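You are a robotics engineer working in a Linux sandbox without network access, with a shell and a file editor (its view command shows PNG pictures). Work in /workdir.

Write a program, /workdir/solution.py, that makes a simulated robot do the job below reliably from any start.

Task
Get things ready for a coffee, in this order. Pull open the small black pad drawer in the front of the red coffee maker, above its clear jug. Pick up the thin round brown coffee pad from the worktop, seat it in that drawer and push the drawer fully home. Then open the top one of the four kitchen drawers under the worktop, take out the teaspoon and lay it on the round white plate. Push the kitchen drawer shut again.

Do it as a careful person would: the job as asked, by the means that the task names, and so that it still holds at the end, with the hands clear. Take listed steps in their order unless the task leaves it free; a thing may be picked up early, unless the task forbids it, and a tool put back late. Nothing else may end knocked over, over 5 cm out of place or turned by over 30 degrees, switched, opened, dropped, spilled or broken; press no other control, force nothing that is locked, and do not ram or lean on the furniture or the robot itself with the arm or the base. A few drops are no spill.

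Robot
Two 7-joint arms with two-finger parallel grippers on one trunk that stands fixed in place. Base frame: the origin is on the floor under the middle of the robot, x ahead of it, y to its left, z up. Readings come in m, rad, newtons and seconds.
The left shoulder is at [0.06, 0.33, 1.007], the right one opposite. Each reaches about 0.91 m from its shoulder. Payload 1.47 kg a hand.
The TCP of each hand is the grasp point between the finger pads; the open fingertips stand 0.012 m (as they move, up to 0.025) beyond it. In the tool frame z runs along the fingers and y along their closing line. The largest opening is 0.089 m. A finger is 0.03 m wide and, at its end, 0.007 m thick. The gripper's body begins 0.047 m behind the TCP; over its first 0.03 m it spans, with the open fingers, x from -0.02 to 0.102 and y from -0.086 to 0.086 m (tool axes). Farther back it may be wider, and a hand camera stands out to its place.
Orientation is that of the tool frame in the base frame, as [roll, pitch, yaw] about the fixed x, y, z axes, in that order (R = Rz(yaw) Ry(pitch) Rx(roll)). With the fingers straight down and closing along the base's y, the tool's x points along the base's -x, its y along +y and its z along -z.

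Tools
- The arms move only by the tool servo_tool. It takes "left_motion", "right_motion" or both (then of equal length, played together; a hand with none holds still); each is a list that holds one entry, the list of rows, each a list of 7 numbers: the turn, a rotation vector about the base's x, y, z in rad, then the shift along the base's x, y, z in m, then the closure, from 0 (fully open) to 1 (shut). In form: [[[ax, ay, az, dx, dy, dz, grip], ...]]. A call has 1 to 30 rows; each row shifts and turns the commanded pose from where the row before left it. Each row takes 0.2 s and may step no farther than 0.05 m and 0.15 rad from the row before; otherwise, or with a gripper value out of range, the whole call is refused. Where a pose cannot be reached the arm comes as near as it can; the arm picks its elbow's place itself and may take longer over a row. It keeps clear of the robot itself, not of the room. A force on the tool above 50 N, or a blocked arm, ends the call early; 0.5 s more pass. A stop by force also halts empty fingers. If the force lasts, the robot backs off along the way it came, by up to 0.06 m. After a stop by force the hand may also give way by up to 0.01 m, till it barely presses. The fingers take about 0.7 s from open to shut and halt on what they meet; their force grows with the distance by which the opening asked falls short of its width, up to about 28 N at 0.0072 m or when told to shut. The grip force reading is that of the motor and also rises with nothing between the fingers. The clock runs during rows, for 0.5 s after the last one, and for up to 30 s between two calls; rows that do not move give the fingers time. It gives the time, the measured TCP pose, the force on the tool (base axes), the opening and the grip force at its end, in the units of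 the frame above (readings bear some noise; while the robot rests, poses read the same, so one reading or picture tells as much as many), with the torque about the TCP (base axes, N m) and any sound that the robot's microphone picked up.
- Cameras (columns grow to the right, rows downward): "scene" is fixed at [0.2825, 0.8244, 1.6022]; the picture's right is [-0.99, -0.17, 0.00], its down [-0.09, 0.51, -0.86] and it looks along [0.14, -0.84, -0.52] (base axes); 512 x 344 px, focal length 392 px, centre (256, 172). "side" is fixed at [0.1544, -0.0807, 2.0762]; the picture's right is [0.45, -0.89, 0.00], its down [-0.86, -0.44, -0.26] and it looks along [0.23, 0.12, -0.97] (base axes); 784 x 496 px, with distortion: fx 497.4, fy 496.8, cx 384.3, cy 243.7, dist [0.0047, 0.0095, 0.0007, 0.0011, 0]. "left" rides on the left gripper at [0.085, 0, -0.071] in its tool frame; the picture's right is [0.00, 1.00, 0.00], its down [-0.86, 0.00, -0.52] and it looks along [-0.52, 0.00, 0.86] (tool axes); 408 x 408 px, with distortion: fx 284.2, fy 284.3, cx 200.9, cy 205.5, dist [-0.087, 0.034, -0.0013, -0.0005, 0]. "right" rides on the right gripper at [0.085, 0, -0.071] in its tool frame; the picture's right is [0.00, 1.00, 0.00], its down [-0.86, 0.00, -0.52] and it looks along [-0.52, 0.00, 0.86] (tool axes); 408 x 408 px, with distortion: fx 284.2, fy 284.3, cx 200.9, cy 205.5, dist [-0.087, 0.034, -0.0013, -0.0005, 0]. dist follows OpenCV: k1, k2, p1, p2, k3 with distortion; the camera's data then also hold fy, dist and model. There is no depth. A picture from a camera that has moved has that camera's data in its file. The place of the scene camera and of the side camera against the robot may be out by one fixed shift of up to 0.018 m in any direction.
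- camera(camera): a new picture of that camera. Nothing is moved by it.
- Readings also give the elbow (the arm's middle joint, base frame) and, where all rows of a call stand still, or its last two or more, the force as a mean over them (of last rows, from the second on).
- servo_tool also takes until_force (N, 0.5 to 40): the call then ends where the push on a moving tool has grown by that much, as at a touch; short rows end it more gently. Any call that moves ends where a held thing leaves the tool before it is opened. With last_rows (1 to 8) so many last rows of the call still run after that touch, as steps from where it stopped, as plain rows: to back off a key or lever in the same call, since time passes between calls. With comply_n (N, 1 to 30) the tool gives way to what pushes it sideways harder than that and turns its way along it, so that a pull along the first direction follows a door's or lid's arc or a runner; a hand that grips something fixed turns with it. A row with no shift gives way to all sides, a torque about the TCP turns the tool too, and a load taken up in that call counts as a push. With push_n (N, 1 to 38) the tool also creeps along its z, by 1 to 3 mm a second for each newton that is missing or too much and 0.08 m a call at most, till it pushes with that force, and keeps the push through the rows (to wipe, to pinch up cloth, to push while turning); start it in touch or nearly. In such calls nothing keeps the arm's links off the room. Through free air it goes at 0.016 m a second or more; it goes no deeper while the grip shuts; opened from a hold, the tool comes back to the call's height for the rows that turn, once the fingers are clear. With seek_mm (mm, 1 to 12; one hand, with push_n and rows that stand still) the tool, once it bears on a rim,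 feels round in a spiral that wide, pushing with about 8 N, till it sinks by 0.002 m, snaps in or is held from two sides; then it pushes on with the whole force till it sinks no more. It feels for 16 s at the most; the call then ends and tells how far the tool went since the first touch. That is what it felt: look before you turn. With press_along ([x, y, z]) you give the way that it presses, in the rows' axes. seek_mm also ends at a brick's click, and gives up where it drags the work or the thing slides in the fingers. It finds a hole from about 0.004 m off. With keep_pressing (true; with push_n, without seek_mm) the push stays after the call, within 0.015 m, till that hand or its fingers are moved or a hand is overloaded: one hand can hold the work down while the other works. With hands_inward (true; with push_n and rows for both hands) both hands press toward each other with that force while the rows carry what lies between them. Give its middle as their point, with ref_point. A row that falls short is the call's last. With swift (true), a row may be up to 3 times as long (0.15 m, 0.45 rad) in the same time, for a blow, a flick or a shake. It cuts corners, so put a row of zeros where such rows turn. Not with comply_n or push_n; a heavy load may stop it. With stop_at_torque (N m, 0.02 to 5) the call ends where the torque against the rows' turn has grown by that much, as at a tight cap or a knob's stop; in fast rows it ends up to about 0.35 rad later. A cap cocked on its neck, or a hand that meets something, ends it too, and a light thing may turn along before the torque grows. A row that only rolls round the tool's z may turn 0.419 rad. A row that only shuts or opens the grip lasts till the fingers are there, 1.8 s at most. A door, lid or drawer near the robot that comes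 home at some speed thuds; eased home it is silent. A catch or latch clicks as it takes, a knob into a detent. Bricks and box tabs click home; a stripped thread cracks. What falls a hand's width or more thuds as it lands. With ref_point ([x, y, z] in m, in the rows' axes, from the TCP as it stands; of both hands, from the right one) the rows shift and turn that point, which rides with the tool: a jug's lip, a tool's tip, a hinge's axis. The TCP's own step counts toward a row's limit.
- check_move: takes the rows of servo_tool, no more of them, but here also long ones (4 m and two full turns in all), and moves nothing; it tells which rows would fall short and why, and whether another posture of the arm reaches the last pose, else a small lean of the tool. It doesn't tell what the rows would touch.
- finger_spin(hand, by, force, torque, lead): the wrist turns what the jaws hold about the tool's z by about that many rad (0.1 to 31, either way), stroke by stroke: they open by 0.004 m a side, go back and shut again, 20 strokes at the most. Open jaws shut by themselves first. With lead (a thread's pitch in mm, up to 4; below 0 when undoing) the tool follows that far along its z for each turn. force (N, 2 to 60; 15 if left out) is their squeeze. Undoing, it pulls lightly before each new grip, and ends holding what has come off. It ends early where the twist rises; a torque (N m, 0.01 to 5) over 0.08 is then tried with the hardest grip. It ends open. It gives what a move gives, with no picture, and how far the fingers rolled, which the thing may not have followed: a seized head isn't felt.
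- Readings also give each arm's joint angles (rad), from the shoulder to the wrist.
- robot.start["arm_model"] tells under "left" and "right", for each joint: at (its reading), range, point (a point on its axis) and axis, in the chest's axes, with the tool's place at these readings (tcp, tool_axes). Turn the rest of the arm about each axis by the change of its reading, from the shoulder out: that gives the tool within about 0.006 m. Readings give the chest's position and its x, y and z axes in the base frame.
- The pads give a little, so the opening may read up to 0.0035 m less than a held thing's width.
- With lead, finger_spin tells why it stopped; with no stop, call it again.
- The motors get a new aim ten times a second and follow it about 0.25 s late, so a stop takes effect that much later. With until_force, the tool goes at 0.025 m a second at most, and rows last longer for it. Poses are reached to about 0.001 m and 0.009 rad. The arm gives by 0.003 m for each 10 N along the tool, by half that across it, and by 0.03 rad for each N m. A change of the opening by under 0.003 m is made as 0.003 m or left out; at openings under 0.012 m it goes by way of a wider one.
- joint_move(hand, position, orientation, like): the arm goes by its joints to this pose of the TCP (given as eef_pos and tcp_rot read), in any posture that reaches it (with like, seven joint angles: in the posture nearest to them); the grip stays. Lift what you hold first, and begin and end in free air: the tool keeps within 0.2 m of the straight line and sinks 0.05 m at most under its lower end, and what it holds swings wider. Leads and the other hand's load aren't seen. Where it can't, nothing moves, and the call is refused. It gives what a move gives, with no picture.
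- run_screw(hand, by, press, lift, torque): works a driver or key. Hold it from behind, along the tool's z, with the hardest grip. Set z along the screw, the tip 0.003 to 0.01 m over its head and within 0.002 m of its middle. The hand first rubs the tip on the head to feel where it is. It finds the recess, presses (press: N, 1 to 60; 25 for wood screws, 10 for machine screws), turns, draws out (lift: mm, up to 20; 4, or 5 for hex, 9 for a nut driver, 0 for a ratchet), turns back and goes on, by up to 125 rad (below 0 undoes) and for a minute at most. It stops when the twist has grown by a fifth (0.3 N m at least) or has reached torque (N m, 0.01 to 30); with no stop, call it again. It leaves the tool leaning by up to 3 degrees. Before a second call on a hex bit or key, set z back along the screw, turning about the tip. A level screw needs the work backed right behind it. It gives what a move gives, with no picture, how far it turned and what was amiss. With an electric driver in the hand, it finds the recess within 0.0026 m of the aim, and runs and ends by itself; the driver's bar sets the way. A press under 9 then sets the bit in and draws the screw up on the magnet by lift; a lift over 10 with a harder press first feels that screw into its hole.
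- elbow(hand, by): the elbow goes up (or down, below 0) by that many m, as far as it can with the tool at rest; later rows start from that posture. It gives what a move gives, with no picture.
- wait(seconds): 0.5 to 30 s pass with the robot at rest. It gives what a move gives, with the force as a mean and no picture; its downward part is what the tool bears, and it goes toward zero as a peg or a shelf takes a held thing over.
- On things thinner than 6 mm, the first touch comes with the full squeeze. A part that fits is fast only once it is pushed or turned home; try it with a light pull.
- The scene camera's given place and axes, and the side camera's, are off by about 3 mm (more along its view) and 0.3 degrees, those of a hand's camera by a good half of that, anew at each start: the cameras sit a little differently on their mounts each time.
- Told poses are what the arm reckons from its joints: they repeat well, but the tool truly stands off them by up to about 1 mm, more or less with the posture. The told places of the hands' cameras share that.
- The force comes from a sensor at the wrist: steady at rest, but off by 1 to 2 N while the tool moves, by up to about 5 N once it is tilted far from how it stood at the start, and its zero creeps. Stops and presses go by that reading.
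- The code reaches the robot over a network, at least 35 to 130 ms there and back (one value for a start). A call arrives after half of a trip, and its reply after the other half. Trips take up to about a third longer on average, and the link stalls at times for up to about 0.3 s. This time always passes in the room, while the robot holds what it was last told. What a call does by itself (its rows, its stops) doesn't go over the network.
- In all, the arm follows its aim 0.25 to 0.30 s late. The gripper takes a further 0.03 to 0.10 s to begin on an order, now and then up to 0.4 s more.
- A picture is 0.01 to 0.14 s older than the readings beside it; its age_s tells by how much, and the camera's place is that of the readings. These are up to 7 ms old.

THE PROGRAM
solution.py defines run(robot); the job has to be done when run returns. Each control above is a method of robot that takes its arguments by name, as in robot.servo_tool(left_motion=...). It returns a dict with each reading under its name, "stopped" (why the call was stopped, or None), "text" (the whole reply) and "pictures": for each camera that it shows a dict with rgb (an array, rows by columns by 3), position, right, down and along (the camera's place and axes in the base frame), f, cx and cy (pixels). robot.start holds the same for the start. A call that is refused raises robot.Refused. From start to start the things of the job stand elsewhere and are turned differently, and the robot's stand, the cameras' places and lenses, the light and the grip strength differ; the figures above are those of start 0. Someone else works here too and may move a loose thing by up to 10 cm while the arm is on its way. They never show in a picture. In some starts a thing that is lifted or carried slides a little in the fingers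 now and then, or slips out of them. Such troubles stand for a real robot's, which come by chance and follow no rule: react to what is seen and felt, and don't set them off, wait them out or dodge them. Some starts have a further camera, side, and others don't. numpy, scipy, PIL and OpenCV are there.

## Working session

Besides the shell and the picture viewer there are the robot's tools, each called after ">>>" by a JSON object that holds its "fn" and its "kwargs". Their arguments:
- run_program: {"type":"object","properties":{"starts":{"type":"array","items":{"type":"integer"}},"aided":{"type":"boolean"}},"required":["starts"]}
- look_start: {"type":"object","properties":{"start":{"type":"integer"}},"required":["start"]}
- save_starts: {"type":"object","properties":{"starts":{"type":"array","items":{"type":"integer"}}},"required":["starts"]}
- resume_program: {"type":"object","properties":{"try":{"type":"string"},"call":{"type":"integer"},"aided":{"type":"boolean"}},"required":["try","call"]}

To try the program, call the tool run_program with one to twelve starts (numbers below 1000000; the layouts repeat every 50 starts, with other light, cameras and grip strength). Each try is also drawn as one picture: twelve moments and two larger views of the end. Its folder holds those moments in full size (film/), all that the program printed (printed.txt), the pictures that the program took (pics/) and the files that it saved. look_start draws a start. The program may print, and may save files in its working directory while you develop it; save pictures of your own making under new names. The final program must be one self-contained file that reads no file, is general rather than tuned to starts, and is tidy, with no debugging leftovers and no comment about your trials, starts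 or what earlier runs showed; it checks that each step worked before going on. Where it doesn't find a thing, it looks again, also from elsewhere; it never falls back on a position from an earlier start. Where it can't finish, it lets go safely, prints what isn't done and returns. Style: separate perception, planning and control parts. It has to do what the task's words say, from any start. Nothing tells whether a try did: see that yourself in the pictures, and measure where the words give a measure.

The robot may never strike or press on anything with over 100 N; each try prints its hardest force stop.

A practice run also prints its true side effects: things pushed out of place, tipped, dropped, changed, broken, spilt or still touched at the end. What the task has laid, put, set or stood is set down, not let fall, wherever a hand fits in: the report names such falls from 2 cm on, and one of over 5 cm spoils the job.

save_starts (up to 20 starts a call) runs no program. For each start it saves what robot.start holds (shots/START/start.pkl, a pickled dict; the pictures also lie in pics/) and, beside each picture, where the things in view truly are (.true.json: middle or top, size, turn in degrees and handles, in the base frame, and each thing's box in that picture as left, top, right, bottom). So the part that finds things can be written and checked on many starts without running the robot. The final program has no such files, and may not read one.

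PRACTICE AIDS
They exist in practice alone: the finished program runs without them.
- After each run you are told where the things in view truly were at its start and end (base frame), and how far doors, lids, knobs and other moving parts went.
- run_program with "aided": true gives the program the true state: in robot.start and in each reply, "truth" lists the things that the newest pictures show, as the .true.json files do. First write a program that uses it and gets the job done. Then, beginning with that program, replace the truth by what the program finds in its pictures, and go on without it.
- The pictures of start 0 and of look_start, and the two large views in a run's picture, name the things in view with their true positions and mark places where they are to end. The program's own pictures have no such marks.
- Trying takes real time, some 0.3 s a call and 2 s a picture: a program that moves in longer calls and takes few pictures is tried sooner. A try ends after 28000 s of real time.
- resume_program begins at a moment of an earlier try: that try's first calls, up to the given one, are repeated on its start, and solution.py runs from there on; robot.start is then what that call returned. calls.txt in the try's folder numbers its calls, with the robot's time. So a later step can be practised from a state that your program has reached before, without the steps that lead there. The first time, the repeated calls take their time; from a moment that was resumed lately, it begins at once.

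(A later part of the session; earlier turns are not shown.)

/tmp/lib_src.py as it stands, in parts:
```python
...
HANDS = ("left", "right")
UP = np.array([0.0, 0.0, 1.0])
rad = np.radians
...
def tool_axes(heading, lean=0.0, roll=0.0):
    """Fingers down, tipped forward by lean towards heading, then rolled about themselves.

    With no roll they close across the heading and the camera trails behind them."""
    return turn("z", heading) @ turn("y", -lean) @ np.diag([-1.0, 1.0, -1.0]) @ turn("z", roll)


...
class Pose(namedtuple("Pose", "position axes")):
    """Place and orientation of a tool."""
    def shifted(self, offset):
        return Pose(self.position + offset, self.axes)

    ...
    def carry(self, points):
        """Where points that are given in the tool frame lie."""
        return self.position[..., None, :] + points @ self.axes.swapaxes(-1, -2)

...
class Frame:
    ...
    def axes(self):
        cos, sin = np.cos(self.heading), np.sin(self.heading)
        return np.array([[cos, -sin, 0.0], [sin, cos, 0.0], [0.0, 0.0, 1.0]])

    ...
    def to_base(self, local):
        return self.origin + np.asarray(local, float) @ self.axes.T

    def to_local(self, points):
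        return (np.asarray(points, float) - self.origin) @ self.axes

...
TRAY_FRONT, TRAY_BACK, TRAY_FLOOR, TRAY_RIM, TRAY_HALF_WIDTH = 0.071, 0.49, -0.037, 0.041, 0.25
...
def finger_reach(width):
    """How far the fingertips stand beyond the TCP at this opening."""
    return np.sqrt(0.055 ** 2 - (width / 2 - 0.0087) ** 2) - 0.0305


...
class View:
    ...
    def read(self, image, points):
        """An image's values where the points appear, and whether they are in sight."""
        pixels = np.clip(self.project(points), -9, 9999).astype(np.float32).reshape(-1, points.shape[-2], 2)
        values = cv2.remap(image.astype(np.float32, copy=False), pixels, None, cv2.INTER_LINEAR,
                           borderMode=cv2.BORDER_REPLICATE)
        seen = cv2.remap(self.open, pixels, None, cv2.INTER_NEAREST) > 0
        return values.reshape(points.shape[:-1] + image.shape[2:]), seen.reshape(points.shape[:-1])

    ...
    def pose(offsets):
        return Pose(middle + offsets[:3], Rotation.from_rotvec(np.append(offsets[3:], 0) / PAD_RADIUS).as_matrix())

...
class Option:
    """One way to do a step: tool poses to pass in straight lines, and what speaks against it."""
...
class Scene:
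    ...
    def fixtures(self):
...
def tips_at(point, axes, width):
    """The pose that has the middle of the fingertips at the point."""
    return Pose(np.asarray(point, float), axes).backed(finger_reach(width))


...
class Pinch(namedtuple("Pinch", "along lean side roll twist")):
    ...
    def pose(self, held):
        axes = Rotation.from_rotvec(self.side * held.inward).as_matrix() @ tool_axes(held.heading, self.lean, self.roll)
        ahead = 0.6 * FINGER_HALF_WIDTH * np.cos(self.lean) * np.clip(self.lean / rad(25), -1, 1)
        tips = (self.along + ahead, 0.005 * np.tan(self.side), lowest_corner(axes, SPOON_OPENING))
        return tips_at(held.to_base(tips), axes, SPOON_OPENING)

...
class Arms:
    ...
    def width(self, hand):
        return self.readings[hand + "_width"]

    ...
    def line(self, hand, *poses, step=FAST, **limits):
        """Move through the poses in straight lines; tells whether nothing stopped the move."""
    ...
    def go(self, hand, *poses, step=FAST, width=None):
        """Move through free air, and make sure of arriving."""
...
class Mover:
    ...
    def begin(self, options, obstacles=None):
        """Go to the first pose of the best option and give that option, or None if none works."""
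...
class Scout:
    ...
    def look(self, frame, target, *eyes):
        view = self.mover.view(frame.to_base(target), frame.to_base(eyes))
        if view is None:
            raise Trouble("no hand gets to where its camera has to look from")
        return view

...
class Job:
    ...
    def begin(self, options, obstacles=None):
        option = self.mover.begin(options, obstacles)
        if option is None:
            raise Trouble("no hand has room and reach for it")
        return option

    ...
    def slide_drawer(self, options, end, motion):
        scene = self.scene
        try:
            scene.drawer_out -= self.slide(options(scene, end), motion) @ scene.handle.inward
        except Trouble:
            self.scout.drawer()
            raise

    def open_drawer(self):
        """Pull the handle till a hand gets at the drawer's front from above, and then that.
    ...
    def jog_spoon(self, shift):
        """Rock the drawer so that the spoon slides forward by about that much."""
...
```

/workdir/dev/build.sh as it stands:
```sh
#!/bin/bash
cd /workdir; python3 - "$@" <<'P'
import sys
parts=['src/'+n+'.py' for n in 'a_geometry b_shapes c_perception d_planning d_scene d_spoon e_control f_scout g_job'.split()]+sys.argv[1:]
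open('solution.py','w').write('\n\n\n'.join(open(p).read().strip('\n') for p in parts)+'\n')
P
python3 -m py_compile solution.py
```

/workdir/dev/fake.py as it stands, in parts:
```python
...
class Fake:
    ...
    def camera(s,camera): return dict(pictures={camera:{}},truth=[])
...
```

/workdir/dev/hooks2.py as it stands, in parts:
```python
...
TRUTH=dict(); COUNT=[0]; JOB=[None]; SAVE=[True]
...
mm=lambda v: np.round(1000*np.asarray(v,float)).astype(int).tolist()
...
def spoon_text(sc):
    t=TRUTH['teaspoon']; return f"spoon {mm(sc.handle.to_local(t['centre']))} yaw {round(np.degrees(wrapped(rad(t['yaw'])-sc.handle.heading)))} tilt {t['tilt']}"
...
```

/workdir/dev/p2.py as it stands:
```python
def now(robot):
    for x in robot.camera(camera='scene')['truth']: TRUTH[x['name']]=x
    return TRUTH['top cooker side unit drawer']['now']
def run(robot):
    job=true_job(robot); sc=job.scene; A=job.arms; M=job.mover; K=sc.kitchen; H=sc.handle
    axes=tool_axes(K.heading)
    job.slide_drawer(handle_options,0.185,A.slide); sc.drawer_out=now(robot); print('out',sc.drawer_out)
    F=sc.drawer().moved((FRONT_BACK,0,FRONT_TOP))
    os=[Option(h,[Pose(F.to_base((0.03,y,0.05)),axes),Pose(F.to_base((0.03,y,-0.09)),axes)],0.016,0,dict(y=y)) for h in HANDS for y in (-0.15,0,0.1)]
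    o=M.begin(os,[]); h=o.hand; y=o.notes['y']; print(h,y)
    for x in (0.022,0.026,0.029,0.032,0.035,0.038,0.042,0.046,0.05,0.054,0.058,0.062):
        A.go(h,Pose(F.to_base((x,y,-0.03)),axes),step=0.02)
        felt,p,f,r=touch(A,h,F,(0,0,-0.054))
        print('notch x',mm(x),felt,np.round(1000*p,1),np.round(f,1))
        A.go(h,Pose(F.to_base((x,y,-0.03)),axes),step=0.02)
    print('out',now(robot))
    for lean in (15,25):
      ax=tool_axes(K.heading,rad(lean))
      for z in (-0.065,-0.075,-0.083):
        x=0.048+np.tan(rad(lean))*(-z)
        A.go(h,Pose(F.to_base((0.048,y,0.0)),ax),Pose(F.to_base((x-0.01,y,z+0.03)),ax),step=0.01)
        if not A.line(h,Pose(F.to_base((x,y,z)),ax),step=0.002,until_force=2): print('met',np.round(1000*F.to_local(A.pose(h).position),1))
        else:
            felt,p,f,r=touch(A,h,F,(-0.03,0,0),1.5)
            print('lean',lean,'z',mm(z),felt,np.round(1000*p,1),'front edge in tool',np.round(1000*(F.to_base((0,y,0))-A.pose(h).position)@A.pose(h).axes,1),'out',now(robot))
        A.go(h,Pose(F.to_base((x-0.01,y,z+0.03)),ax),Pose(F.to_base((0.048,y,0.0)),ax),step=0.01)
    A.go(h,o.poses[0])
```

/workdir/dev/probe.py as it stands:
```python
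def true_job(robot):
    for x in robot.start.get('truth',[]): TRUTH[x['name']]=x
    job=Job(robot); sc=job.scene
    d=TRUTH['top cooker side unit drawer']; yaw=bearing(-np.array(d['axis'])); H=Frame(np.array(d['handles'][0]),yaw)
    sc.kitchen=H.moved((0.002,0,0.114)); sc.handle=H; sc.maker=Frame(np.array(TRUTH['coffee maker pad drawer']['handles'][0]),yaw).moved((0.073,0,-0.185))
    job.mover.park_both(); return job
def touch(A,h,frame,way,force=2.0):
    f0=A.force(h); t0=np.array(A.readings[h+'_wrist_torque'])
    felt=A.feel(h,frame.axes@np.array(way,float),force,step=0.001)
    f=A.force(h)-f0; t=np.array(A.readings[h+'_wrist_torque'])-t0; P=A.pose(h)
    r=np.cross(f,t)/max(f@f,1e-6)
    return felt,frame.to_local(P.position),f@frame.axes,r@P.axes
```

>>> {"fn": "run_program", "kwargs": {"starts": [0], "aided": true}}

```text
start 0: the program crashed; ended at 32 s after 16 calls; force stops 0; side effects: none; picture: runs/054_start0/film.png
truly, at the start (base frame, m): coffee maker pad drawer middle [0.764, -0.05, 1.09], slid to -0.0 (shut 0.0, open 0.115); coffee pad middle [0.543, 0.052, 0.915], turned 78.0 degrees; coffee basket top [0.775, -0.05, 1.083], turned -90.0 degrees; top cooker side unit drawer middle [0.725, 0.143, 0.778], slid to 0.0 (shut 0.0, open 0.475); plate 2h top [0.577, -0.176, 0.915], turned 1.0 degrees
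truly, at the end (base frame, m): coffee maker pad drawer middle [0.764, -0.05, 1.09], slid to -0.0 (shut 0.0, open 0.115); coffee pad middle [0.543, 0.052, 0.915], turned 78.0 degrees; coffee basket top [0.775, -0.05, 1.083], turned -90.0 degrees; top cooker side unit drawer middle [0.539, 0.143, 0.778], slid to 0.1859 (shut 0.0, open 0.475); plate 2h top [0.577, -0.176, 0.915], turned 1.0 degrees; coffee pad dish middle [0.6, 0.2, 0.922], turned -90.0 degrees
truly, parts that move: coffee maker pad drawer slides from 0 (shut) to 115 (open) mm: -0 at the start, -0 to -0 on the way, -0 at the end; top cooker side unit drawer slides from 0 (shut) to 475 (open) mm: 0 at the start, 0 to 185.9 on the way, 185.9 at the end; egg boiler switch turns from -10 (shut) to 10 (open) degrees: -10 at the start, -10 to -10 on the way, -10 at the end; toaster browning dial turns from 0 (shut) to 250 (open) degrees: 100 at the start, 100 to 100 on the way, 100 at the end; second cooker side unit drawer slides from 0 (shut) to 475 (open) mm: 0 at the start, 0 to 0 on the way, 0 at the end; third cooker side unit drawer slides from 0 (shut) to 475 (open) mm: 0 at the start, 0 to 0 on the way, 0 at the end; coffee maker switch turns from -10 (shut) to 10 (open) degrees: -10 at the start, -10 to -10 on the way, -10 at the end
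out 0.1859
Traceback (most recent call last):
  File "solution.py", line 2200, in run
    o=M.begin(os,[]); h=o.hand; y=o.notes['y']; print(h,y)
                        ^^^^^^
AttributeError: 'NoneType' object has no attribute 'hand'
```

```bash
cd /workdir; sed -i 's/M.begin(os,\[\])/M.begin(os,sc.fixtures()[2:3])/' dev/p2.py; dev/build.sh dev/hooks2.py dev/probe.py dev/p2.py
```

```text
(no output)
```

>>> {"fn": "run_program", "kwargs": {"starts": [0], "aided": true}}

```text
start 0: the program crashed; ended at 40 s after 24 calls; force stops 1, the hardest at 58 N; side effects: east u2 drawer4 is still touched; picture: runs/055_start0/film.png
truly, at the start (base frame, m): coffee maker pad drawer middle [0.764, -0.05, 1.09], slid to -0.0 (shut 0.0, open 0.115); coffee pad middle [0.543, 0.052, 0.915], turned 78.0 degrees; coffee basket top [0.775, -0.05, 1.083], turned -90.0 degrees; top cooker side unit drawer middle [0.725, 0.143, 0.778], slid to 0.0 (shut 0.0, open 0.475); plate 2h top [0.577, -0.176, 0.915], turned 1.0 degrees
truly, at the end (base frame, m): coffee maker pad drawer middle [0.764, -0.05, 1.09], slid to -0.0 (shut 0.0, open 0.115); coffee pad middle [0.543, 0.052, 0.915], turned 78.0 degrees; coffee basket top [0.775, -0.05, 1.083], turned -90.0 degrees; top cooker side unit drawer middle [0.541, 0.143, 0.778], slid to 0.1843 (shut 0.0, open 0.475); teaspoon middle [0.593, 0.024, 0.767], turned -64.0 degrees; plate 2h top [0.577, -0.176, 0.915], turned 1.0 degrees; coffee pad dish middle [0.6, 0.2, 0.922], turned -90.0 degrees; plate middle [0.577, -0.176, 0.921], turned 1.0 degrees; toaster browning dial middle [0.692, 0.37, 0.948], turned to 100.0 degrees (shut 0.0, open 250.0); second cooker side unit drawer middle [0.725, 0.143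, 0.635], slid to 0.0 (shut 0.0, open 0.475)
truly, parts that move: coffee maker pad drawer slides from 0 (shut) to 115 (open) mm: -0 at the start, -0 to -0 on the way, -0 at the end; top cooker side unit drawer slides from 0 (shut) to 475 (open) mm: 0 at the start, 0 to 187.3 on the way, 184.3 at the end; egg boiler switch turns from -10 (shut) to 10 (open) degrees: -10 at the start, -10 to -10 on the way, -10 at the end; toaster browning dial turns from 0 (shut) to 250 (open) degrees: 100 at the start, 100 to 100 on the way, 100 at the end; second cooker side unit drawer slides from 0 (shut) to 475 (open) mm: 0 at the start, 0 to 0 on the way, 0 at the end; third cooker side unit drawer slides from 0 (shut) to 475 (open) mm: 0 at the start, 0 to 0 on the way, 0 at the end; coffee maker switch turns from -10 (shut) to 10 (open) degrees: -10 at the start, -10 to -10 on the way, -10 at the end
out 0.1873
right 0
Traceback (most recent call last):
  File "solution.py", line 2202, in run
    A.go(h,Pose(F.to_base((x,y,-0.03)),axes),step=0.02)
    ~~~~^^^^^^^^^^^^^^^^^^^^^^^^^^^^^^^^^^^^^^^^^^^^^^^
  File "solution.py", line 1393, in go
    raise Trouble(f"the {hand} arm was stopped: {self.readings['stopped']}")
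<run_path>.Trouble: the right arm was stopped: stopped in row 2 (right hand): the force on the tool passed its limit at 58 N (the readings are from after the stop); the commanded pose is now the measured one
```

```bash
cd /workdir; python3 - <<'P'
s=open('dev/p2.py').read()
s=s.replace("(0.022,0.026,0.029,0.032,0.035,0.038,0.042,0.046,0.05,0.054,0.058,0.062)","(0.0295,0.032,0.035,0.038,0.042,0.046,0.05,0.054,0.058,0.062)")
s=s.replace("""        A.go(h,Pose(F.to_base((x,y,-0.03)),axes),step=0.02)
        felt,p,f,r=touch(A,h,F,(0,0,-0.054))""","""        A.go(h,Pose(F.to_base((x,y,0.0)),axes),step=0.02)
        if not A.line(h,Pose(F.to_base((x,y,-0.04)),axes),step=0.004,until_force=3): print('met early',mm(F.to_local(A.pose(h).position))); continue
        felt,p,f,r=touch(A,h,F,(0,0,-0.043))""")
s=s.replace("""        A.go(h,Pose(F.to_base((x,y,-0.03)),axes),step=0.02)
    print('out'""","""        A.go(h,Pose(F.to_base((x,y,0.0)),axes),step=0.02)
    print('out'""")
s=s[:s.index("    for lean in (15,25)")]+'''    for lean in (15,25):
      ax=tool_axes(K.heading,rad(lean))
      def at(ex,ez): return Pose(F.to_base((0,y,0))-ax@(ex,0,ez),ax)   # the front's upper back edge at (ex, ez) of the tool
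      for ez in (-0.06,-0.07,-0.08,-0.09,-0.097):
        A.go(h,at(0.045,0.03),step=0.01)
        if not A.line(h,at(0.045,ez),step=0.003,until_force=2.5): print('lean',lean,'met; front edge in tool',np.round(1000*(F.to_base((0,y,0))-A.pose(h).position)@A.pose(h).axes,1))
        else:
            felt=not A.line(h,at(0.015,ez),step=0.001,until_force=1.5)
            print('lean',lean,'ez',mm(ez),felt,'front edge in tool',np.round(1000*(F.to_base((0,y,0))-A.pose(h).position)@A.pose(h).axes,1),'out',now(robot))
            A.line(h,at(0.04,ez),step=0.003,until_force=3)
        A.line(h,at(0.045,0.03),step=0.005,until_force=5)
    A.go(h,o.poses[0])
'''
open('dev/p2.py','w').write(s)
P
dev/build.sh dev/hooks2.py dev/probe.py dev/p2.py
```

```text
(no output)
```

>>> {"fn": "run_program", "kwargs": {"starts": [0], "aided": true}}

```text
start 0: the program ran to its end; ended at 381 s after 134 calls; force stops 0; side effects: none; picture: runs/056_start0/film.png
truly, at the start (base frame, m): coffee maker pad drawer middle [0.764, -0.05, 1.09], slid to -0.0 (shut 0.0, open 0.115); coffee pad middle [0.543, 0.052, 0.915], turned 78.0 degrees; coffee basket top [0.775, -0.05, 1.083], turned -90.0 degrees; top cooker side unit drawer middle [0.725, 0.143, 0.778], slid to 0.0 (shut 0.0, open 0.475); plate 2h top [0.577, -0.176, 0.915], turned 1.0 degrees
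truly, at the end (base frame, m): coffee maker pad drawer middle [0.764, -0.05, 1.09], slid to -0.0 (shut 0.0, open 0.115); coffee pad middle [0.543, 0.052, 0.915], turned 78.0 degrees; coffee basket top [0.775, -0.05, 1.083], turned -90.0 degrees; top cooker side unit drawer middle [0.538, 0.143, 0.778], slid to 0.1869 (shut 0.0, open 0.475); teaspoon middle [0.59, 0.024, 0.767], turned -64.0 degrees; plate 2h top [0.577, -0.176, 0.915], turned 1.0 degrees; coffee pad dish middle [0.6, 0.2, 0.922], turned -90.0 degrees; plate middle [0.577, -0.176, 0.921], turned 1.0 degrees; toaster browning dial middle [0.692, 0.37, 0.948], turned to 100.0 degrees (shut 0.0, open 250.0); coffee jug middle [0.754, -0.05, 0.992], turned -90.0 degrees; second cooker side unit drawer middle [0.725, 0.143, 0.635], slid to 0.0 (shut 0.0, open 0.475)
truly, parts that move: coffee maker pad drawer slides from 0 (shut) to 115 (open) mm: -0 at the start, -0 to -0 on the way, -0 at the end; top cooker side unit drawer slides from 0 (shut) to 475 (open) mm: 0 at the start, 0 to 191.3 on the way, 186.9 at the end; egg boiler switch turns from -10 (shut) to 10 (open) degrees: -10 at the start, -10 to -10 on the way, -10 at the end; toaster browning dial turns from 0 (shut) to 250 (open) degrees: 100 at the start, 100 to 100 on the way, 100 at the end; second cooker side unit drawer slides from 0 (shut) to 475 (open) mm: 0 at the start, 0 to 0 on the way, 0 at the end; third cooker side unit drawer slides from 0 (shut) to 475 (open) mm: 0 at the start, 0 to 0 on the way, 0 at the end; coffee maker switch turns from -10 (shut) to 10 (open) degrees: -10 at the start, -10 to -10 on the way, -10 at the end
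out 0.1871
right 0
notch x 30 True [ 28.7  -0.3 -78.2] [ 0.1  0.3 -0.1]
notch x 32 True [ 31.9   0.7 -78.7] [-0.4  0.3  0.1]
notch x 35 True [ 35.    0.3 -78.7] [0.1 0.2 0. ]
notch x 38 True [ 37.8   0.3 -78.7] [ 0.3  0.1 -0.1]
notch x 42 True [ 42.    0.1 -83.4] [ 0.  -0.1  0. ]
notch x 46 True [ 45.4   0.7 -83.4] [ 0.3 -0.2  0.2]
notch x 50 True [ 49.7   0.4 -83.4] [ 0.3 -0.1  0.3]
notch x 54 True [ 54.5   1.4 -83.5] [-0.2 -0.2  0. ]
notch x 58 True [ 57.7   0.5 -78.9] [ 0.  -0.2  0.5]
notch x 62 True [ 61.    0.4 -76.6] [-0.1 -0.1  0.3]
out 0.188
lean 15 ez -60 True front edge in tool [ 26.6  -0.  -60.3] out 0.1891
lean 15 ez -70 True front edge in tool [ 26.5  -0.8 -70.3] out 0.19
lean 15 ez -80 True front edge in tool [ 28.    0.9 -80.2] out 0.19
lean 15 ez -90 True front edge in tool [ 28.7  -0.5 -90.4] out 0.1902
lean 15 met; front edge in tool [ 46.   -0.4 -92.2]
lean 25 ez -60 True front edge in tool [ 25.3   0.5 -60.1] out 0.1894
lean 25 ez -70 True front edge in tool [ 26.1   0.4 -70.6] out 0.1902
lean 25 ez -80 True front edge in tool [ 26.1  -0.5 -78.7] out 0.1913
lean 25 met; front edge in tool [ 43.3  -1.1 -89.7]
lean 25 met; front edge in tool [ 46.   -0.6 -89. ]
```

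```bash
cd /workdir; ls runs/037_start32/film runs/043_start40/film | tr '\n' ' '; grep -h "SPOON\|HANDLE" runs/*_start32/log.txt runs/*_start35/log.txt runs/*_start40/log.txt 2>/dev/null | cut -c1-150 | uniq | head -30; tail -42 runs/043_start40/calls.txt | tr '\n' ';'; echo; tail -42 runs/037_start32/calls.txt | tr '\n' ';'
```

```text
runs/037_start32/film: 00_0s.png 01_38s.png 02_78s.png 03_103s.png 04_154s.png 05_217s.png 06_321s.png 07_446s.png 08_624s.png 09_740s.png 10_865s.png 11_968s.png  runs/043_start40/film: 00_0s.png 01_21s.png 02_45s.png 03_66s.png 04_94s.png 05_113s.png 06_146s.png 07_177s.png 08_228s.png 09_270s.png 10_336s.png 11_385s.png   HANDLE err [0, 0, 1] -0.2 out 0 true 0 room 126
  SPOON err None spoon [155, 98, -30] yaw -1 tilt 0 out 141
  SPOON err ([-22, -2, -7], -177) spoon [88, 98, -30] yaw -1 tilt 0 out 140
  SPOON err None spoon [88, 98, -30] yaw -1 tilt 0 out 140
  SPOON err ([26, 42, -7], -94) spoon [45, 98, -30] yaw -2 tilt 0 out 140
  SPOON err ([4, 0, -7], 0) spoon [45, 98, -30] yaw -2 tilt 0 out 140
  SPOON err ([3, -1, -7], 1) spoon [18, 98, -30] yaw -2 tilt 0 out 139
  SPOON err ([3, -1, -7], 1) spoon [1, 98, -30] yaw -2 tilt 0 out 139
  SPOON err ([4, 1, -7], -2) spoon [1, 97, -30] yaw -2 tilt 0 out 139
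  SPOON err ([3, 1, -7], -1) spoon [1, 97, -30] yaw -2 tilt 0 out 139
  SPOON err ([3, -2, -7], 2) spoon [4, 98, -30] yaw -2 tilt 0 out 138
  SPOON err ([3, 0, -7], 0) spoon [4, 98, -30] yaw -2 tilt 0 out 138
  SPOON err ([4, -1, -7], 0) spoon [4, 98, -30] yaw -2 tilt 0 out 139
  SPOON err ([4, 0, -7], -1) spoon [4, 98, -30] yaw -2 tilt 0 out 139
  SPOON err ([3, 0, -7], 0) spoon [4, 97, -30] yaw -2 tilt 0 out 138
  SPOON err ([3, 1, -7], -1) spoon [4, 97, -30] yaw -2 tilt 0 out 138
  SPOON err ([4, -1, -7], 0) spoon [4, 98, -30] yaw -2 tilt 0 out 138
  SPOON err ([5, -1, -7], 1) spoon [4, 98, -30] yaw -2 tilt 0 out 138
  SPOON err ([4, -2, -7], 1) spoon [4, 98, -30] yaw -2 tilt 0 out 138
  HANDLE err [1, 0, 1] -0.2 out -1 true 0 room 126
  HANDLE err [1, 0, 0] 0.2 out 0 true 0 room 128
  SPOON err ([-1, 0, -8], 1) spoon [13, 137, -29] yaw 141 tilt 0 out 129
  SPOON err ([1, 0, -8], 1) spoon [13, 137, -29] yaw 141 tilt 0 out 129
  SPOON err ([3, 1, -8], 0) spoon [13, 137, -29] yaw 141 tilt 0 out 129
  SPOON err ([0, 0, -8], 0) spoon [13, 137, -29] yaw 141 tilt 0 out 129
  SPOON err ([1, 1, -8], 0) spoon [13, 137, -29] yaw 141 tilt 0 out 129
  SPOON err ([0, 0, -8], 0) spoon [13, 137, -29] yaw 141 tilt 0 out 129
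  SPOON err ([1, 1, -8], -1) spoon [13, 137, -29] yaw 141 tilt 0 out 129
  SPOON err ([1, 0, -8], 1) spoon [13, 137, -29] yaw 141 tilt 0 out 129
  HANDLE err [1, 0, 0] 0.2 out -1 true 0 room 128
199 316.4 s check_move;200 318.4 s servo_tool;201 319.2 s servo_tool;202 319.3 s camera;203 323.7 s joint_move;204 325.4 s joint_move;205 325.4 s check_move;206 326.6 s servo_tool;207 327.5 s servo_tool;208 330.8 s servo_tool;209 332.1 s servo_tool;210 332.9 s servo_tool;211 336.3 s servo_tool;212 339.9 s servo_tool;213 343.3 s servo_tool;214 345.0 s servo_tool;215 346.0 s servo_tool;216 347.7 s joint_move;217 347.8 s check_move;218 348.6 s servo_tool;219 352.0 s servo_tool;220 353.3 s servo_tool;221 354.1 s servo_tool;222 360.3 s servo_tool;223 364.9 s servo_tool;224 365.7 s servo_tool;225 367.4 s servo_tool;226 368.4 s servo_tool;227 369.2 s servo_tool;228 371.4 s joint_move;229 373.1 s joint_move;230 373.2 s check_move;231 374.4 s servo_tool;232 375.2 s servo_tool;233 375.3 s camera;234 378.2 s joint_move;235 379.4 s joint_move;236 379.4 s check_move;237 380.3 s servo_tool;238 380.4 s camera;239 383.0 s joint_move;240 384.6 s joint_move;
503 892.5 s check_move;504 893.3 s servo_tool;505 893.4 s camera;506 900.5 s joint_move;507 903.0 s joint_move;508 903.1 s check_move;509 904.4 s servo_tool;510 905.3 s servo_tool;511 908.7 s servo_tool;512 910.0 s servo_tool;513 910.8 s servo_tool;514 914.5 s servo_tool;515 918.1 s servo_tool;516 921.6 s servo_tool;517 922.9 s servo_tool;518 924.0 s servo_tool;519 925.4 s joint_move;520 925.5 s check_move;521 926.4 s servo_tool;522 929.9 s servo_tool;523 931.2 s servo_tool;524 932.0 s servo_tool;525 937.9 s servo_tool;526 942.2 s servo_tool;527 943.1 s servo_tool;528 944.5 s servo_tool;529 945.8 s servo_tool;530 946.6 s servo_tool;531 949.1 s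 joint_move;532 951.5 s joint_move;533 953.9 s joint_move;534 954.0 s check_move;535 955.3 s servo_tool;536 956.1 s servo_tool;537 956.2 s camera;538 959.5 s joint_move;539 962.5 s joint_move;540 962.6 s check_move;541 963.5 s servo_tool;542 963.6 s camera;543 965.8 s joint_move;544 968.2 s joint_move;
```

```bash
cd /workdir; ls runs/043_start40 | head; cat runs/043_start40/printed.txt; python3 - <<'P' 2>/dev/null
import cv2,glob,numpy as np
fs=sorted(glob.glob('runs/043_start40/pics/*.png'),key=lambda f:int(f.split('/')[-1].split('_')[0]))
print([f.split('/')[-1] for f in fs])
ims=[cv2.resize(cv2.imread(f),(400,400)) for f in fs[-14:-2]]
cv2.imwrite('view/m.png',np.vstack([np.hstack(ims[i:i+4]) for i in (0,4,8)]))
P
```

```text
calls.txt
film
film.png
pics
printed.txt
solution.py
Trying to lay the teaspoon on the plate: the drawer meets the robot's stand before a hand fits in.
Not done: lay the teaspoon on the plate.
['000_scene.png', '000_left.png', '000_right.png', '000_side.png', '002_left.png', '004_left.png', '006_right.png', '008_right.png', '027_right.png', '037_left.png', '056_left.png', '061_left.png', '067_left.png', '086_left.png', '108_left.png', '113_left.png', '118_left.png', '124_left.png', '148_right.png', '153_right.png', '158_right.png', '167_left.png', '192_right.png', '201_left.png', '226_right.png', '236_left.png', '270_left.png', '275_left.png']
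```

View /workdir/view/m.png

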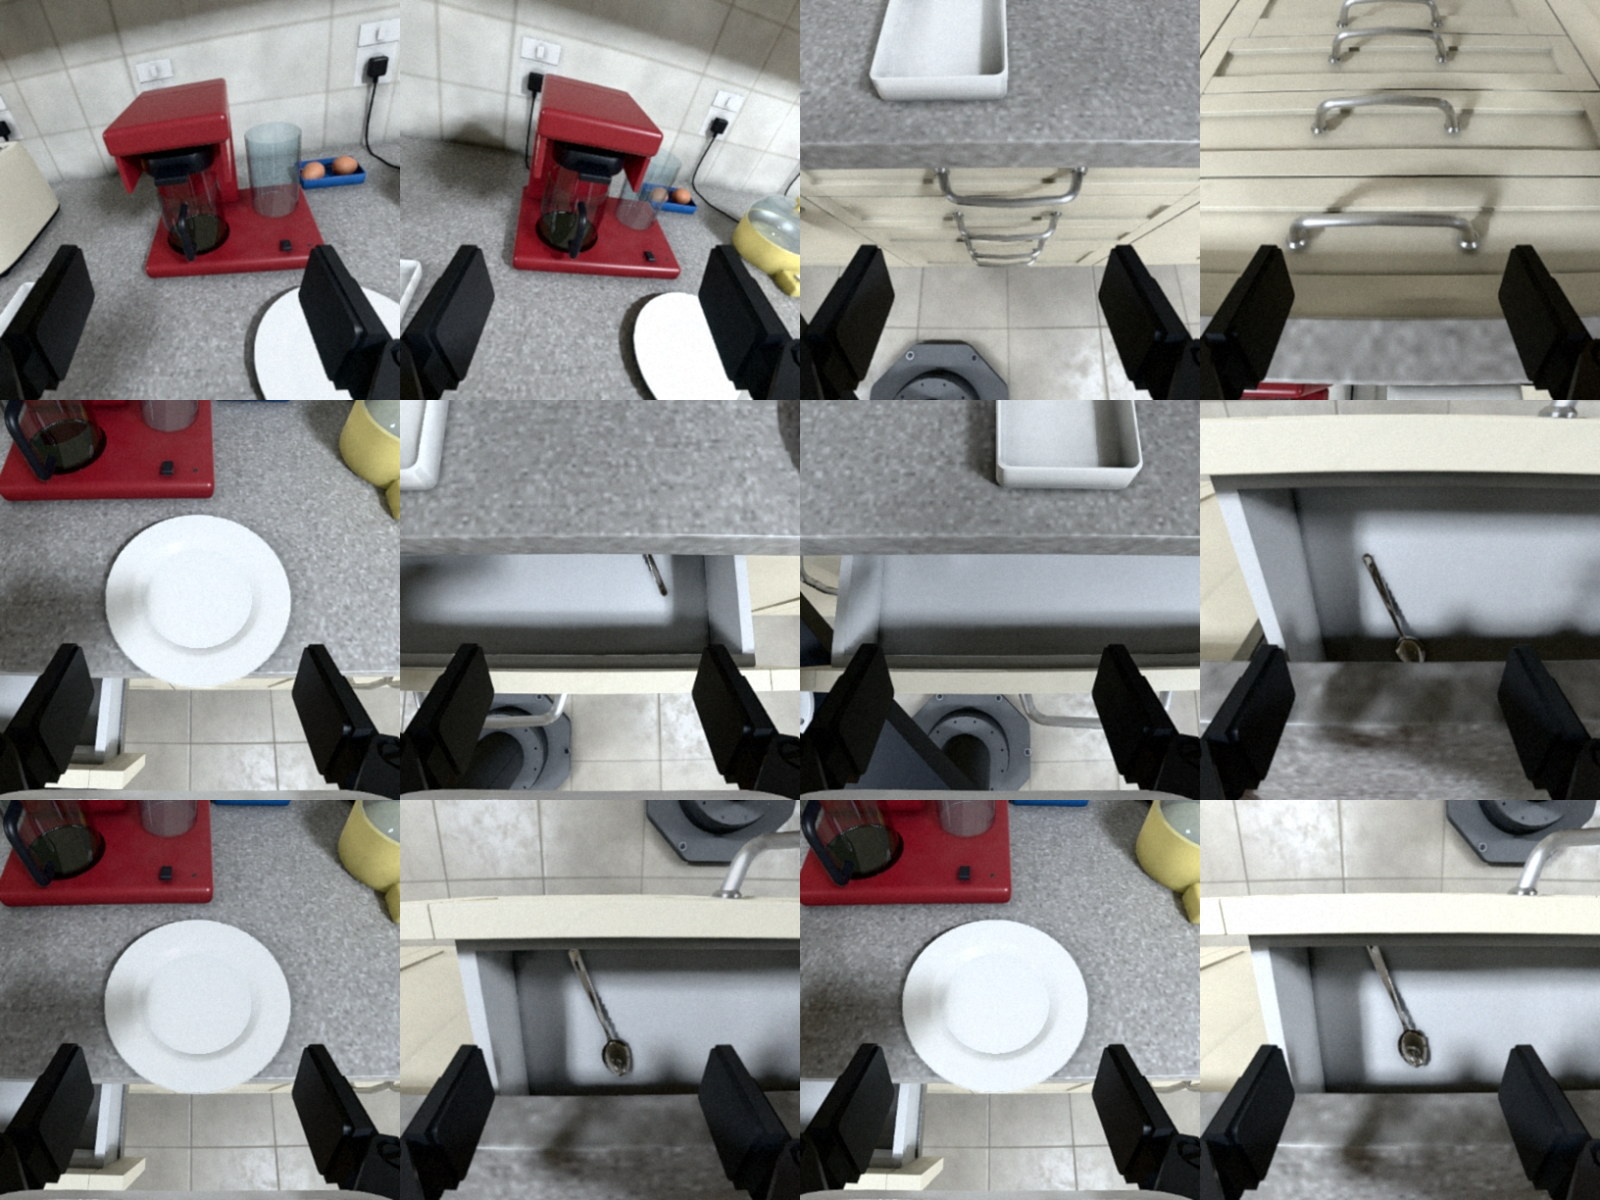

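```bash
cd /workdir; cat >> dev/probe.py <<'P'
def now(robot,*cams):
    for c in cams or ('scene',):
        for x in robot.camera(camera=c)['truth']: TRUTH[x['name']]=x
    return TRUTH['top cooker side unit drawer']['now']
STUB=np.array((-0.0565,0,-0.081))
def low_tip(A,h,H):
    P=A.pose(h); w=A.width(h); c=P.carry(np.array([(x,0,finger_reach(w)) for x in (0.0155,-0.0155)])); c=H.to_local(c); c=c[c[:,2].argmin()]
    return np.round(1000*(c-(0,0,TRAY_FLOOR)),1)
P
cat > dev/p3.py <<'P'
def run(robot):
    job=true_job(robot); sc=job.scene; A=job.arms; M=job.mover; K=sc.kitchen; H=sc.handle
    job.open_drawer(); print('out',sc.drawer_out,now(robot)); sc.drawer_out=now(robot)
    for i in range(2): job.jog_spoon(0.09)
    sc.drawer_out=now(robot); print('after jogs',sc.drawer_out)
    job.slide_drawer(handle_options,sc.drawer_out+0.006,A.slide_to_touch); sc.drawer_out=now(robot); print('pulled',sc.drawer_out)
    job.scout.look(H,(0,0.1,TRAY_FLOOR),(-0.06,0.1,0.3)); print(spoon_text(sc))
    y=0.0
    def at(lean,x,z): 
        ax=tool_axes(H.heading,rad(lean)); return Pose(H.to_base((0.002+x,y,z))-ax@STUB,ax)
    o=M.begin([Option(h,[at(25,0.03,0.24),at(25,0,0.1)],0.016) for h in HANDS],sc.fixtures()[2:3]); h=o.hand; print(h,'calls so far; t',A.readings['t'])
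    for lean in (18,24,30,36):
        A.go(h,at(lean,0.03,0.24))
        ok=A.line(h,at(lean,0.022,0.19),at(lean,0.003,0.135),at(lean,-0.002,0.118),step=0.005,until_force=3)
        print('lean',lean,ok,'stub',np.round(1000*H.to_local(A.pose(h).carry(STUB[None]))[0],1),'tip',low_tip(A,h,H))
        if ok:
          for force in (3,3,6):
            f0=A.force(h)
            A.line(h,A.pose(h).shifted(-0.02*UP),step=0.001,until_force=force,comply_n=1)
            print('   F',force,np.round((A.force(h)-f0)@H.axes,1),'stub',np.round(1000*H.to_local(A.pose(h).carry(STUB[None]))[0],1),'tip',low_tip(A,h,H),'lean',round(np.degrees(np.arccos(-A.pose(h).axes[2,2])),1),now(robot),A.readings['stopped'] and A.readings['stopped'][:60])
          A.line(h,at(lean,-0.002,0.118),step=0.002,until_force=20)
        A.line(h,at(lean,0.003,0.135),at(lean,0.022,0.19),at(lean,0.03,0.24),step=0.005,until_force=10)
P
python3 - <<'P'
s=open('/workdir/dev/p2.py').read(); open('/workdir/dev/p2.py','w').write(s[s.index('def run'):])
P
dev/build.sh dev/hooks2.py dev/probe.py dev/p3.py
```

```text
(no output)
```

>>> {"fn": "run_program", "kwargs": {"starts": [32], "aided": true}}

```text
start 32: the program ran to its end; ended at 127 s after 79 calls; force stops 0; side effects: pad dish is still touched; picture: runs/057_start32/film.png
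truly, at the start (base frame, m): coffee maker pad drawer middle [0.505, -0.575, 1.09], slid to -0.0 (shut 0.0, open 0.115); coffee pad middle [0.482, -0.36, 0.915], turned -49.0 degrees; top cooker side unit drawer middle [0.614, -0.411, 0.778], slid to 0.0 (shut 0.0, open 0.475); plate 2h top [0.269, -0.58, 0.915], turned -45.0 degrees; plate middle [0.269, -0.58, 0.921], turned -45.0 degrees; coffee maker switch middle [0.379, -0.647, 0.943], turned to -10.0 degrees (shut -10.0, open 10.0); egg boiler lid middle [0.198, -0.933, 1.023], turned -135.0 degrees; egg boiler switch middle [0.13, -0.854, 0.943], turned to -10.0 degrees (shut -10.0, open 10.0); coffee maker tank middle [0.458, -0.723, 1.01], turned -135.0 degrees
truly, at the end (base frame, m): coffee maker pad drawer middle [0.505, -0.575, 1.09], slid to -0.0 (shut 0.0, open 0.115); coffee pad middle [0.482, -0.36, 0.915], turned -49.0 degrees; top cooker side unit drawer middle [0.514, -0.312, 0.778], slid to 0.1404 (shut 0.0, open 0.475); teaspoon middle [0.561, -0.221, 0.767], turned -47.0 degrees; plate 2h top [0.269, -0.58, 0.915], turned -45.0 degrees; coffee pad dish middle [0.583, -0.295, 0.922], turned -130.0 degrees; toaster browning dial middle [0.751, -0.227, 0.948], turned to 100.0 degrees (shut 0.0, open 250.0); coffee jug middle [0.498, -0.568, 0.992], turned -135.0 degrees; toaster cancel button middle [0.796, -0.187, 0.948], slid to -0.0 (shut 0.0, open 0.002); plate middle [0.269, -0.58, 0.921], turned -45.0 degrees; second cooker side unit drawer middle [0.614, -0.411, 0.635], slid to 0.0 (shut 0.0, open 0.475); coffee maker switch middle [0.379, -0.647, 0.943], turned to -10.0 degrees (shut -10.0, open 10.0); coffee maker middle [0.493, -0.645, 1.035], turned -135.0 degrees; toaster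 lever middle [0.849, -0.283, 1.036], slid to -0.0 (shut 0.0, open 0.076); egg boiler switch middle [0.13, -0.854, 0.943], turned to -10.0 degrees (shut -10.0, open 10.0); egg boiler lid middle [0.198, -0.933, 1.023], turned -135.0 degrees
truly, parts that move: coffee maker pad drawer slides from 0 (shut) to 115 (open) mm: -0 at the start, -0 to -0 on the way, -0 at the end; top cooker side unit drawer slides from 0 (shut) to 475 (open) mm: 0 at the start, 0 to 141.1 on the way, 140.4 at the end; coffee maker switch turns from -10 (shut) to 10 (open) degrees: -10 at the start, -10 to -10 on the way, -10 at the end; egg boiler switch turns from -10 (shut) to 10 (open) degrees: -10 at the start, -10 to -10 on the way, -10 at the end; toaster browning dial turns from 0 (shut) to 250 (open) degrees: 100 at the start, 100 to 100 on the way, 100 at the end; toaster cancel button slides from 0 (shut) to 2 (open) mm: -0 at the start, -0 to -0 on the way, -0 at the end; toaster lever slides from 0 (shut) to 76 (open) mm: -0 at the start, -0 to -0 on the way, -0 at the end; second cooker side unit drawer slides from 0 (shut) to 475 (open) mm: 0 at the start, 0 to 0 on the way, 0 at the end
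out 0.14095176548184862 0.141
after jogs 0.14
pulled 0.141
spoon [75, 98, -29] yaw -2 tilt 0
left calls so far; t 113.5
lean 18 False stub [3.080e+01 2.000e-01 2.358e+02] tip [ -5.1  -0.2 150.2]
lean 24 False stub [ 3.300e+01 -1.000e-01  2.396e+02] tip [  8.8   0.2 151.2]
lean 30 False stub [ 3.300e+01 -1.000e-01  2.412e+02] tip [ 23.    0.3 150.8]
lean 36 False stub [ 3.280e+01 -2.000e-01  2.418e+02] tip [ 35.9   0.2 151.2]
```

```bash
cd /workdir; python3 - <<'P'
s=open('dev/p3.py').read()
s=s.replace("    o=M.begin([Option(h,[at(25,0.03,0.24),at(25,0,0.1)]","    def tip(lean,x,z): return tips_at(H.to_base((x,y,z)),tool_axes(H.heading,rad(lean)),0.016)\n    o=M.begin([Option(h,[tip(25,-0.035,0.19),at(25,0,0.1)]")
s=s.replace("A.go(h,at(lean,0.03,0.24))","A.go(h,tip(lean,-0.035,0.19))")
s=s.replace("at(lean,0.022,0.19),at(lean,0.003,0.135),at(lean,-0.002,0.118),step=0.005","tip(lean,-0.035,0.06),at(lean,-0.007,0.145),at(lean,-0.002,0.118),step=0.005")
s=s.replace("at(lean,0.003,0.135),at(lean,0.022,0.19),at(lean,0.03,0.24),step=0.005","at(lean,-0.007,0.145),tip(lean,-0.035,0.06),tip(lean,-0.035,0.19),step=0.005")
s=s.replace("(18,24,30,36)","(20,25,30,35)")
open('dev/p3.py','w').write(s)
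P
dev/build.sh dev/hooks2.py dev/probe.py dev/p3.py
```

```text
(no output)
```

>>> {"fn": "run_program", "kwargs": {"starts": [32], "aided": true}}

```text
start 32: the program ran to its end; ended at 233 s after 114 calls; force stops 0; side effects: none; picture: runs/058_start32/film.png
truly, at the start (base frame, m): coffee maker pad drawer middle [0.505, -0.575, 1.09], slid to -0.0 (shut 0.0, open 0.115); coffee pad middle [0.482, -0.36, 0.915], turned -49.0 degrees; top cooker side unit drawer middle [0.614, -0.411, 0.778], slid to 0.0 (shut 0.0, open 0.475); plate 2h top [0.269, -0.58, 0.915], turned -45.0 degrees; plate middle [0.269, -0.58, 0.921], turned -45.0 degrees; coffee maker switch middle [0.379, -0.647, 0.943], turned to -10.0 degrees (shut -10.0, open 10.0); egg boiler lid middle [0.198, -0.933, 1.023], turned -135.0 degrees; egg boiler switch middle [0.13, -0.854, 0.943], turned to -10.0 degrees (shut -10.0, open 10.0); coffee maker tank middle [0.458, -0.723, 1.01], turned -135.0 degrees
truly, at the end (base frame, m): coffee maker pad drawer middle [0.505, -0.575, 1.09], slid to -0.0 (shut 0.0, open 0.115); coffee pad middle [0.482, -0.36, 0.915], turned -49.0 degrees; top cooker side unit drawer middle [0.515, -0.312, 0.778], slid to 0.1402 (shut 0.0, open 0.475); plate 2h top [0.269, -0.58, 0.915], turned -45.0 degrees; coffee pad dish middle [0.566, -0.283, 0.922], turned -135.0 degrees; toaster browning dial middle [0.751, -0.227, 0.948], turned to 100.0 degrees (shut 0.0, open 250.0); plate middle [0.269, -0.58, 0.921], turned -45.0 degrees; coffee jug middle [0.498, -0.568, 0.992], turned -135.0 degrees; coffee maker switch middle [0.379, -0.647, 0.943], turned to -10.0 degrees (shut -10.0, open 10.0); toaster cancel button middle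 [0.796, -0.187, 0.948], slid to -0.0 (shut 0.0, open 0.002); egg boiler switch middle [0.13, -0.854, 0.943], turned to -10.0 degrees (shut -10.0, open 10.0); egg boiler lid middle [0.198, -0.933, 1.023], turned -135.0 degrees; coffee maker tank middle [0.458, -0.723, 1.01], turned -135.0 degrees; coffee maker middle [0.493, -0.645, 1.035], turned -135.0 degrees
truly, parts that move: coffee maker pad drawer slides from 0 (shut) to 115 (open) mm: -0 at the start, -0 to -0 on the way, -0 at the end; top cooker side unit drawer slides from 0 (shut) to 475 (open) mm: 0 at the start, 0 to 141.3 on the way, 140.2 at the end; coffee maker switch turns from -10 (shut) to 10 (open) degrees: -10 at the start, -10 to -10 on the way, -10 at the end; egg boiler switch turns from -10 (shut) to 10 (open) degrees: -10 at the start, -10 to -10 on the way, -10 at the end; toaster browning dial turns from 0 (shut) to 250 (open) degrees: 100 at the start, 100 to 100 on the way, 100 at the end; toaster cancel button slides from 0 (shut) to 2 (open) mm: -0 at the start, -0 to -0 on the way, -0 at the end; toaster lever slides from 0 (shut) to 76 (open) mm: -0 at the start, -0 to -0 on the way, -0 at the end; second cooker side unit drawer slides from 0 (shut) to 475 (open) mm: 0 at the start, 0 to 0 on the way, 0 at the end
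out 0.14151745090679788 0.1409
after jogs 0.1386
pulled 0.1409
spoon [91, 98, -29] yaw -1 tilt 0
left calls so far; t 110.9
lean 20 True stub [ -0.6  -0.7 117.6] tip [-32.4   0.   30.9]
   F 3 [ 0.4 -0.4  0.2] stub [-0.6  0.8 99. ] tip [-31.6   0.6  12.1] lean 20.3 0.141 stopped in row 21 (left hand): the force on the tool changed
   F 3 [ 0.9 -0.1  0.1] stub [ 0.4  0.6 96.2] tip [-31.    0.5   9.4] lean 20.1 0.1411 stopped in row 6 (left hand): the force on the tool changed 
   F 6 [ 0.1 -0.1  0.8] stub [ 1.5  0.3 94. ] tip [-30.4   0.4   7.3] lean 19.9 0.1413 stopped in row 8 (left hand): the force on the tool changed 
lean 25 True stub [ -0.2  -0.2 117.9] tip [-21.    0.8  28.9]
   F 3 [1.6 0.1 1.9] stub [ 1.  -0.3 97.9] tip [-20.3   0.7   9. ] lean 24.7 0.1411 None
   F 3 [-0.2  0.5 -0.5] stub [ 1.4 -0.1 96.7] tip [-20.8   0.3   7.9] lean 24.3 0.1412 stopped in row 4 (left hand): the force on the tool changed 
   F 6 [ 0.1  0.1 -0.4] stub [ 1.5 -0.2 96.6] tip [-20.9   0.2   7.9] lean 24.2 0.1413 stopped in row 5 (left hand): the force on the tool changed 
lean 30 True stub [ -0.4   0.4 117.2] tip [-10.   -0.   26.8]
   F 3 [ 1.1 -0.2  0.2] stub [  1.6   0.  100.5] tip [-9.4 -0.2 10.3] lean 29.4 0.1412 stopped in row 19 (left hand): the force on the tool changed
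   F 3 [-0.3  0.1  0. ] stub [  1.5  -0.2 100.6] tip [-9.  -0.5 10.3] lean 29.6 0.1412 stopped in row 4 (left hand): the force on the tool changed 
   F 6 [0.4 0.1 0.1] stub [  1.5  -0.2 100.5] tip [-9.  -0.5 10.2] lean 29.6 0.1412 stopped in row 6 (left hand): the force on the tool changed 
lean 35 True stub [  0.2  -0.4 116.1] tip [ 2.3 -0.2 25.4]
   F 3 [ 0.3 -0.3  0.5] stub [  0.4  -0.3 107.1] tip [ 1.9  0.1 16.3] lean 35.0 0.1401 stopped in row 11 (left hand): the force on the tool changed
   F 3 [-0.1  0.5  0.5] stub [  0.4  -0.3 106.9] tip [ 1.7  0.1 16.1] lean 34.9 0.1402 stopped in row 4 (left hand): the force on the tool changed 
   F 6 [-0.1  0.1 -0.7] stub [  0.8  -1.2 105.8] tip [ 0.6 -0.6 15. ] lean 34.2 0.1402 stopped in row 6 (left hand): the force on the tool changed
```

```bash
cd /workdir; tail -32 runs/058_start32/log.txt | cut -c1-150; cat dev/ed.py; grep -n "HAND_THICKNESS\|gap()" src/*.py
```

```text
     set_width r t 85.6 p [338, -136, 797] F [-1.8, 2.9, 2.1] w 0.0111 
     clamp r t 86.5 p [338, -136, 797] F [-1.7, 3.0, 2.1] w 0.0111 
     slide r t 87.3 p [342, -141, 797] F [-2.7, 4.0, -0.6] w 0.0111 
     feel r t 90.7 p [336, -135, 797] F [-1.2, 2.8, -0.7] w 0.0111 FELT
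     set_width r t 92.0 p [336, -135, 797] F [-1.7, 3.2, -0.8] w 0.0396 
     set_width r t 99.8 p [455, -111, 987] F [-0.6, 1.6, -0.5] w 0.0888 
   view 01_run.pkl right
     set_width l t 110.1 p [407, -205, 1008] F [0.4, 0.1, 0.2] w 0.0155 
     run l t 121.2 p [420, -219, 818] F [0.3, 0.1, -0.3] w 0.0155 
     run l t 126.0 p [421, -218, 799] F [0.3, -0.4, -0.1] w 0.0155 FELT
     run l t 127.8 p [422, -219, 797] F [0.9, -1.1, 0.0] w 0.0155 FELT
     run l t 129.9 p [422, -220, 795] F [0.9, -1.2, 0.8] w 0.0155 FELT
     run l t 133.1 p [421, -219, 818] F [-0.1, 0.0, -0.5] w 0.0155 
     run l t 142.5 p [408, -207, 1010] F [-0.3, 0.0, -0.6] w 0.0155 
     run l t 152.9 p [427, -224, 817] F [-0.1, 0.1, -0.3] w 0.0155 
     run l t 157.8 p [428, -225, 797] F [1.1, -1.0, 1.6] w 0.0155 
     run l t 159.1 p [427, -225, 796] F [1.3, -0.5, 1.1] w 0.0155 FELT
     run l t 160.8 p [427, -225, 796] F [1.4, -0.5, 0.7] w 0.0155 FELT
     run l t 163.8 p [427, -225, 817] F [-0.3, -0.3, -0.3] w 0.0155 
     run l t 173.3 p [407, -206, 1008] F [0.1, 0.2, -0.3] w 0.0155 
     run l t 183.9 p [433, -231, 815] F [-0.1, -0.2, 0.0] w 0.0155 
     run l t 188.3 p [433, -232, 798] F [0.5, -1.1, 0.2] w 0.0155 FELT
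     run l t 189.7 p [433, -232, 798] F [0.4, -0.8, 0.2] w 0.0155 FELT
     run l t 191.5 p [433, -232, 798] F [0.8, -1.0, 0.3] w 0.0155 FELT
     run l t 194.1 p [434, -231, 815] F [0.0, -0.2, -0.3] w 0.0155 
     run l t 203.8 p [405, -204, 1007] F [-0.2, -0.1, -0.3] w 0.0155 
     run l t 215.0 p [439, -238, 813] F [-0.4, 0.2, 0.0] w 0.0155 
     run l t 217.8 p [439, -237, 804] F [-0.4, -0.2, 0.5] w 0.0155 FELT
     run l t 219.1 p [439, -237, 804] F [-0.1, 0.2, 1.0] w 0.0155 FELT
     run l t 220.9 p [438, -237, 803] F [-0.1, 0.3, 0.3] w 0.0155 FELT
     run l t 223.1 p [439, -237, 815] F [-0.3, -0.2, -0.3] w 0.0155 
     run l t 233.2 p [405, -203, 1007] F [-0.4, 0.0, -0.1] w 0.0155 
def edit(p,*pairs):
    p='/workdir/'+p; s=open(p).read()
    for a,b in zip(pairs[::2],pairs[1::2]):
        assert s.count(a)==1,(p,a,s.count(a)); s=s.replace(a,b)
    open(p,'w').write(s)
src/b_shapes.py:7:HAND_THICKNESS = 0.093  # at its thinnest, without the camera
src/d_scene.py:97:        return self.handle.to_local(point)[0] + min(0.1, self.gap() / 2 - 0.03) if self.in_drawer(point) else 0.0
src/g_job.py:219:        if self.scene.gap() < HAND_THICKNESS:
```

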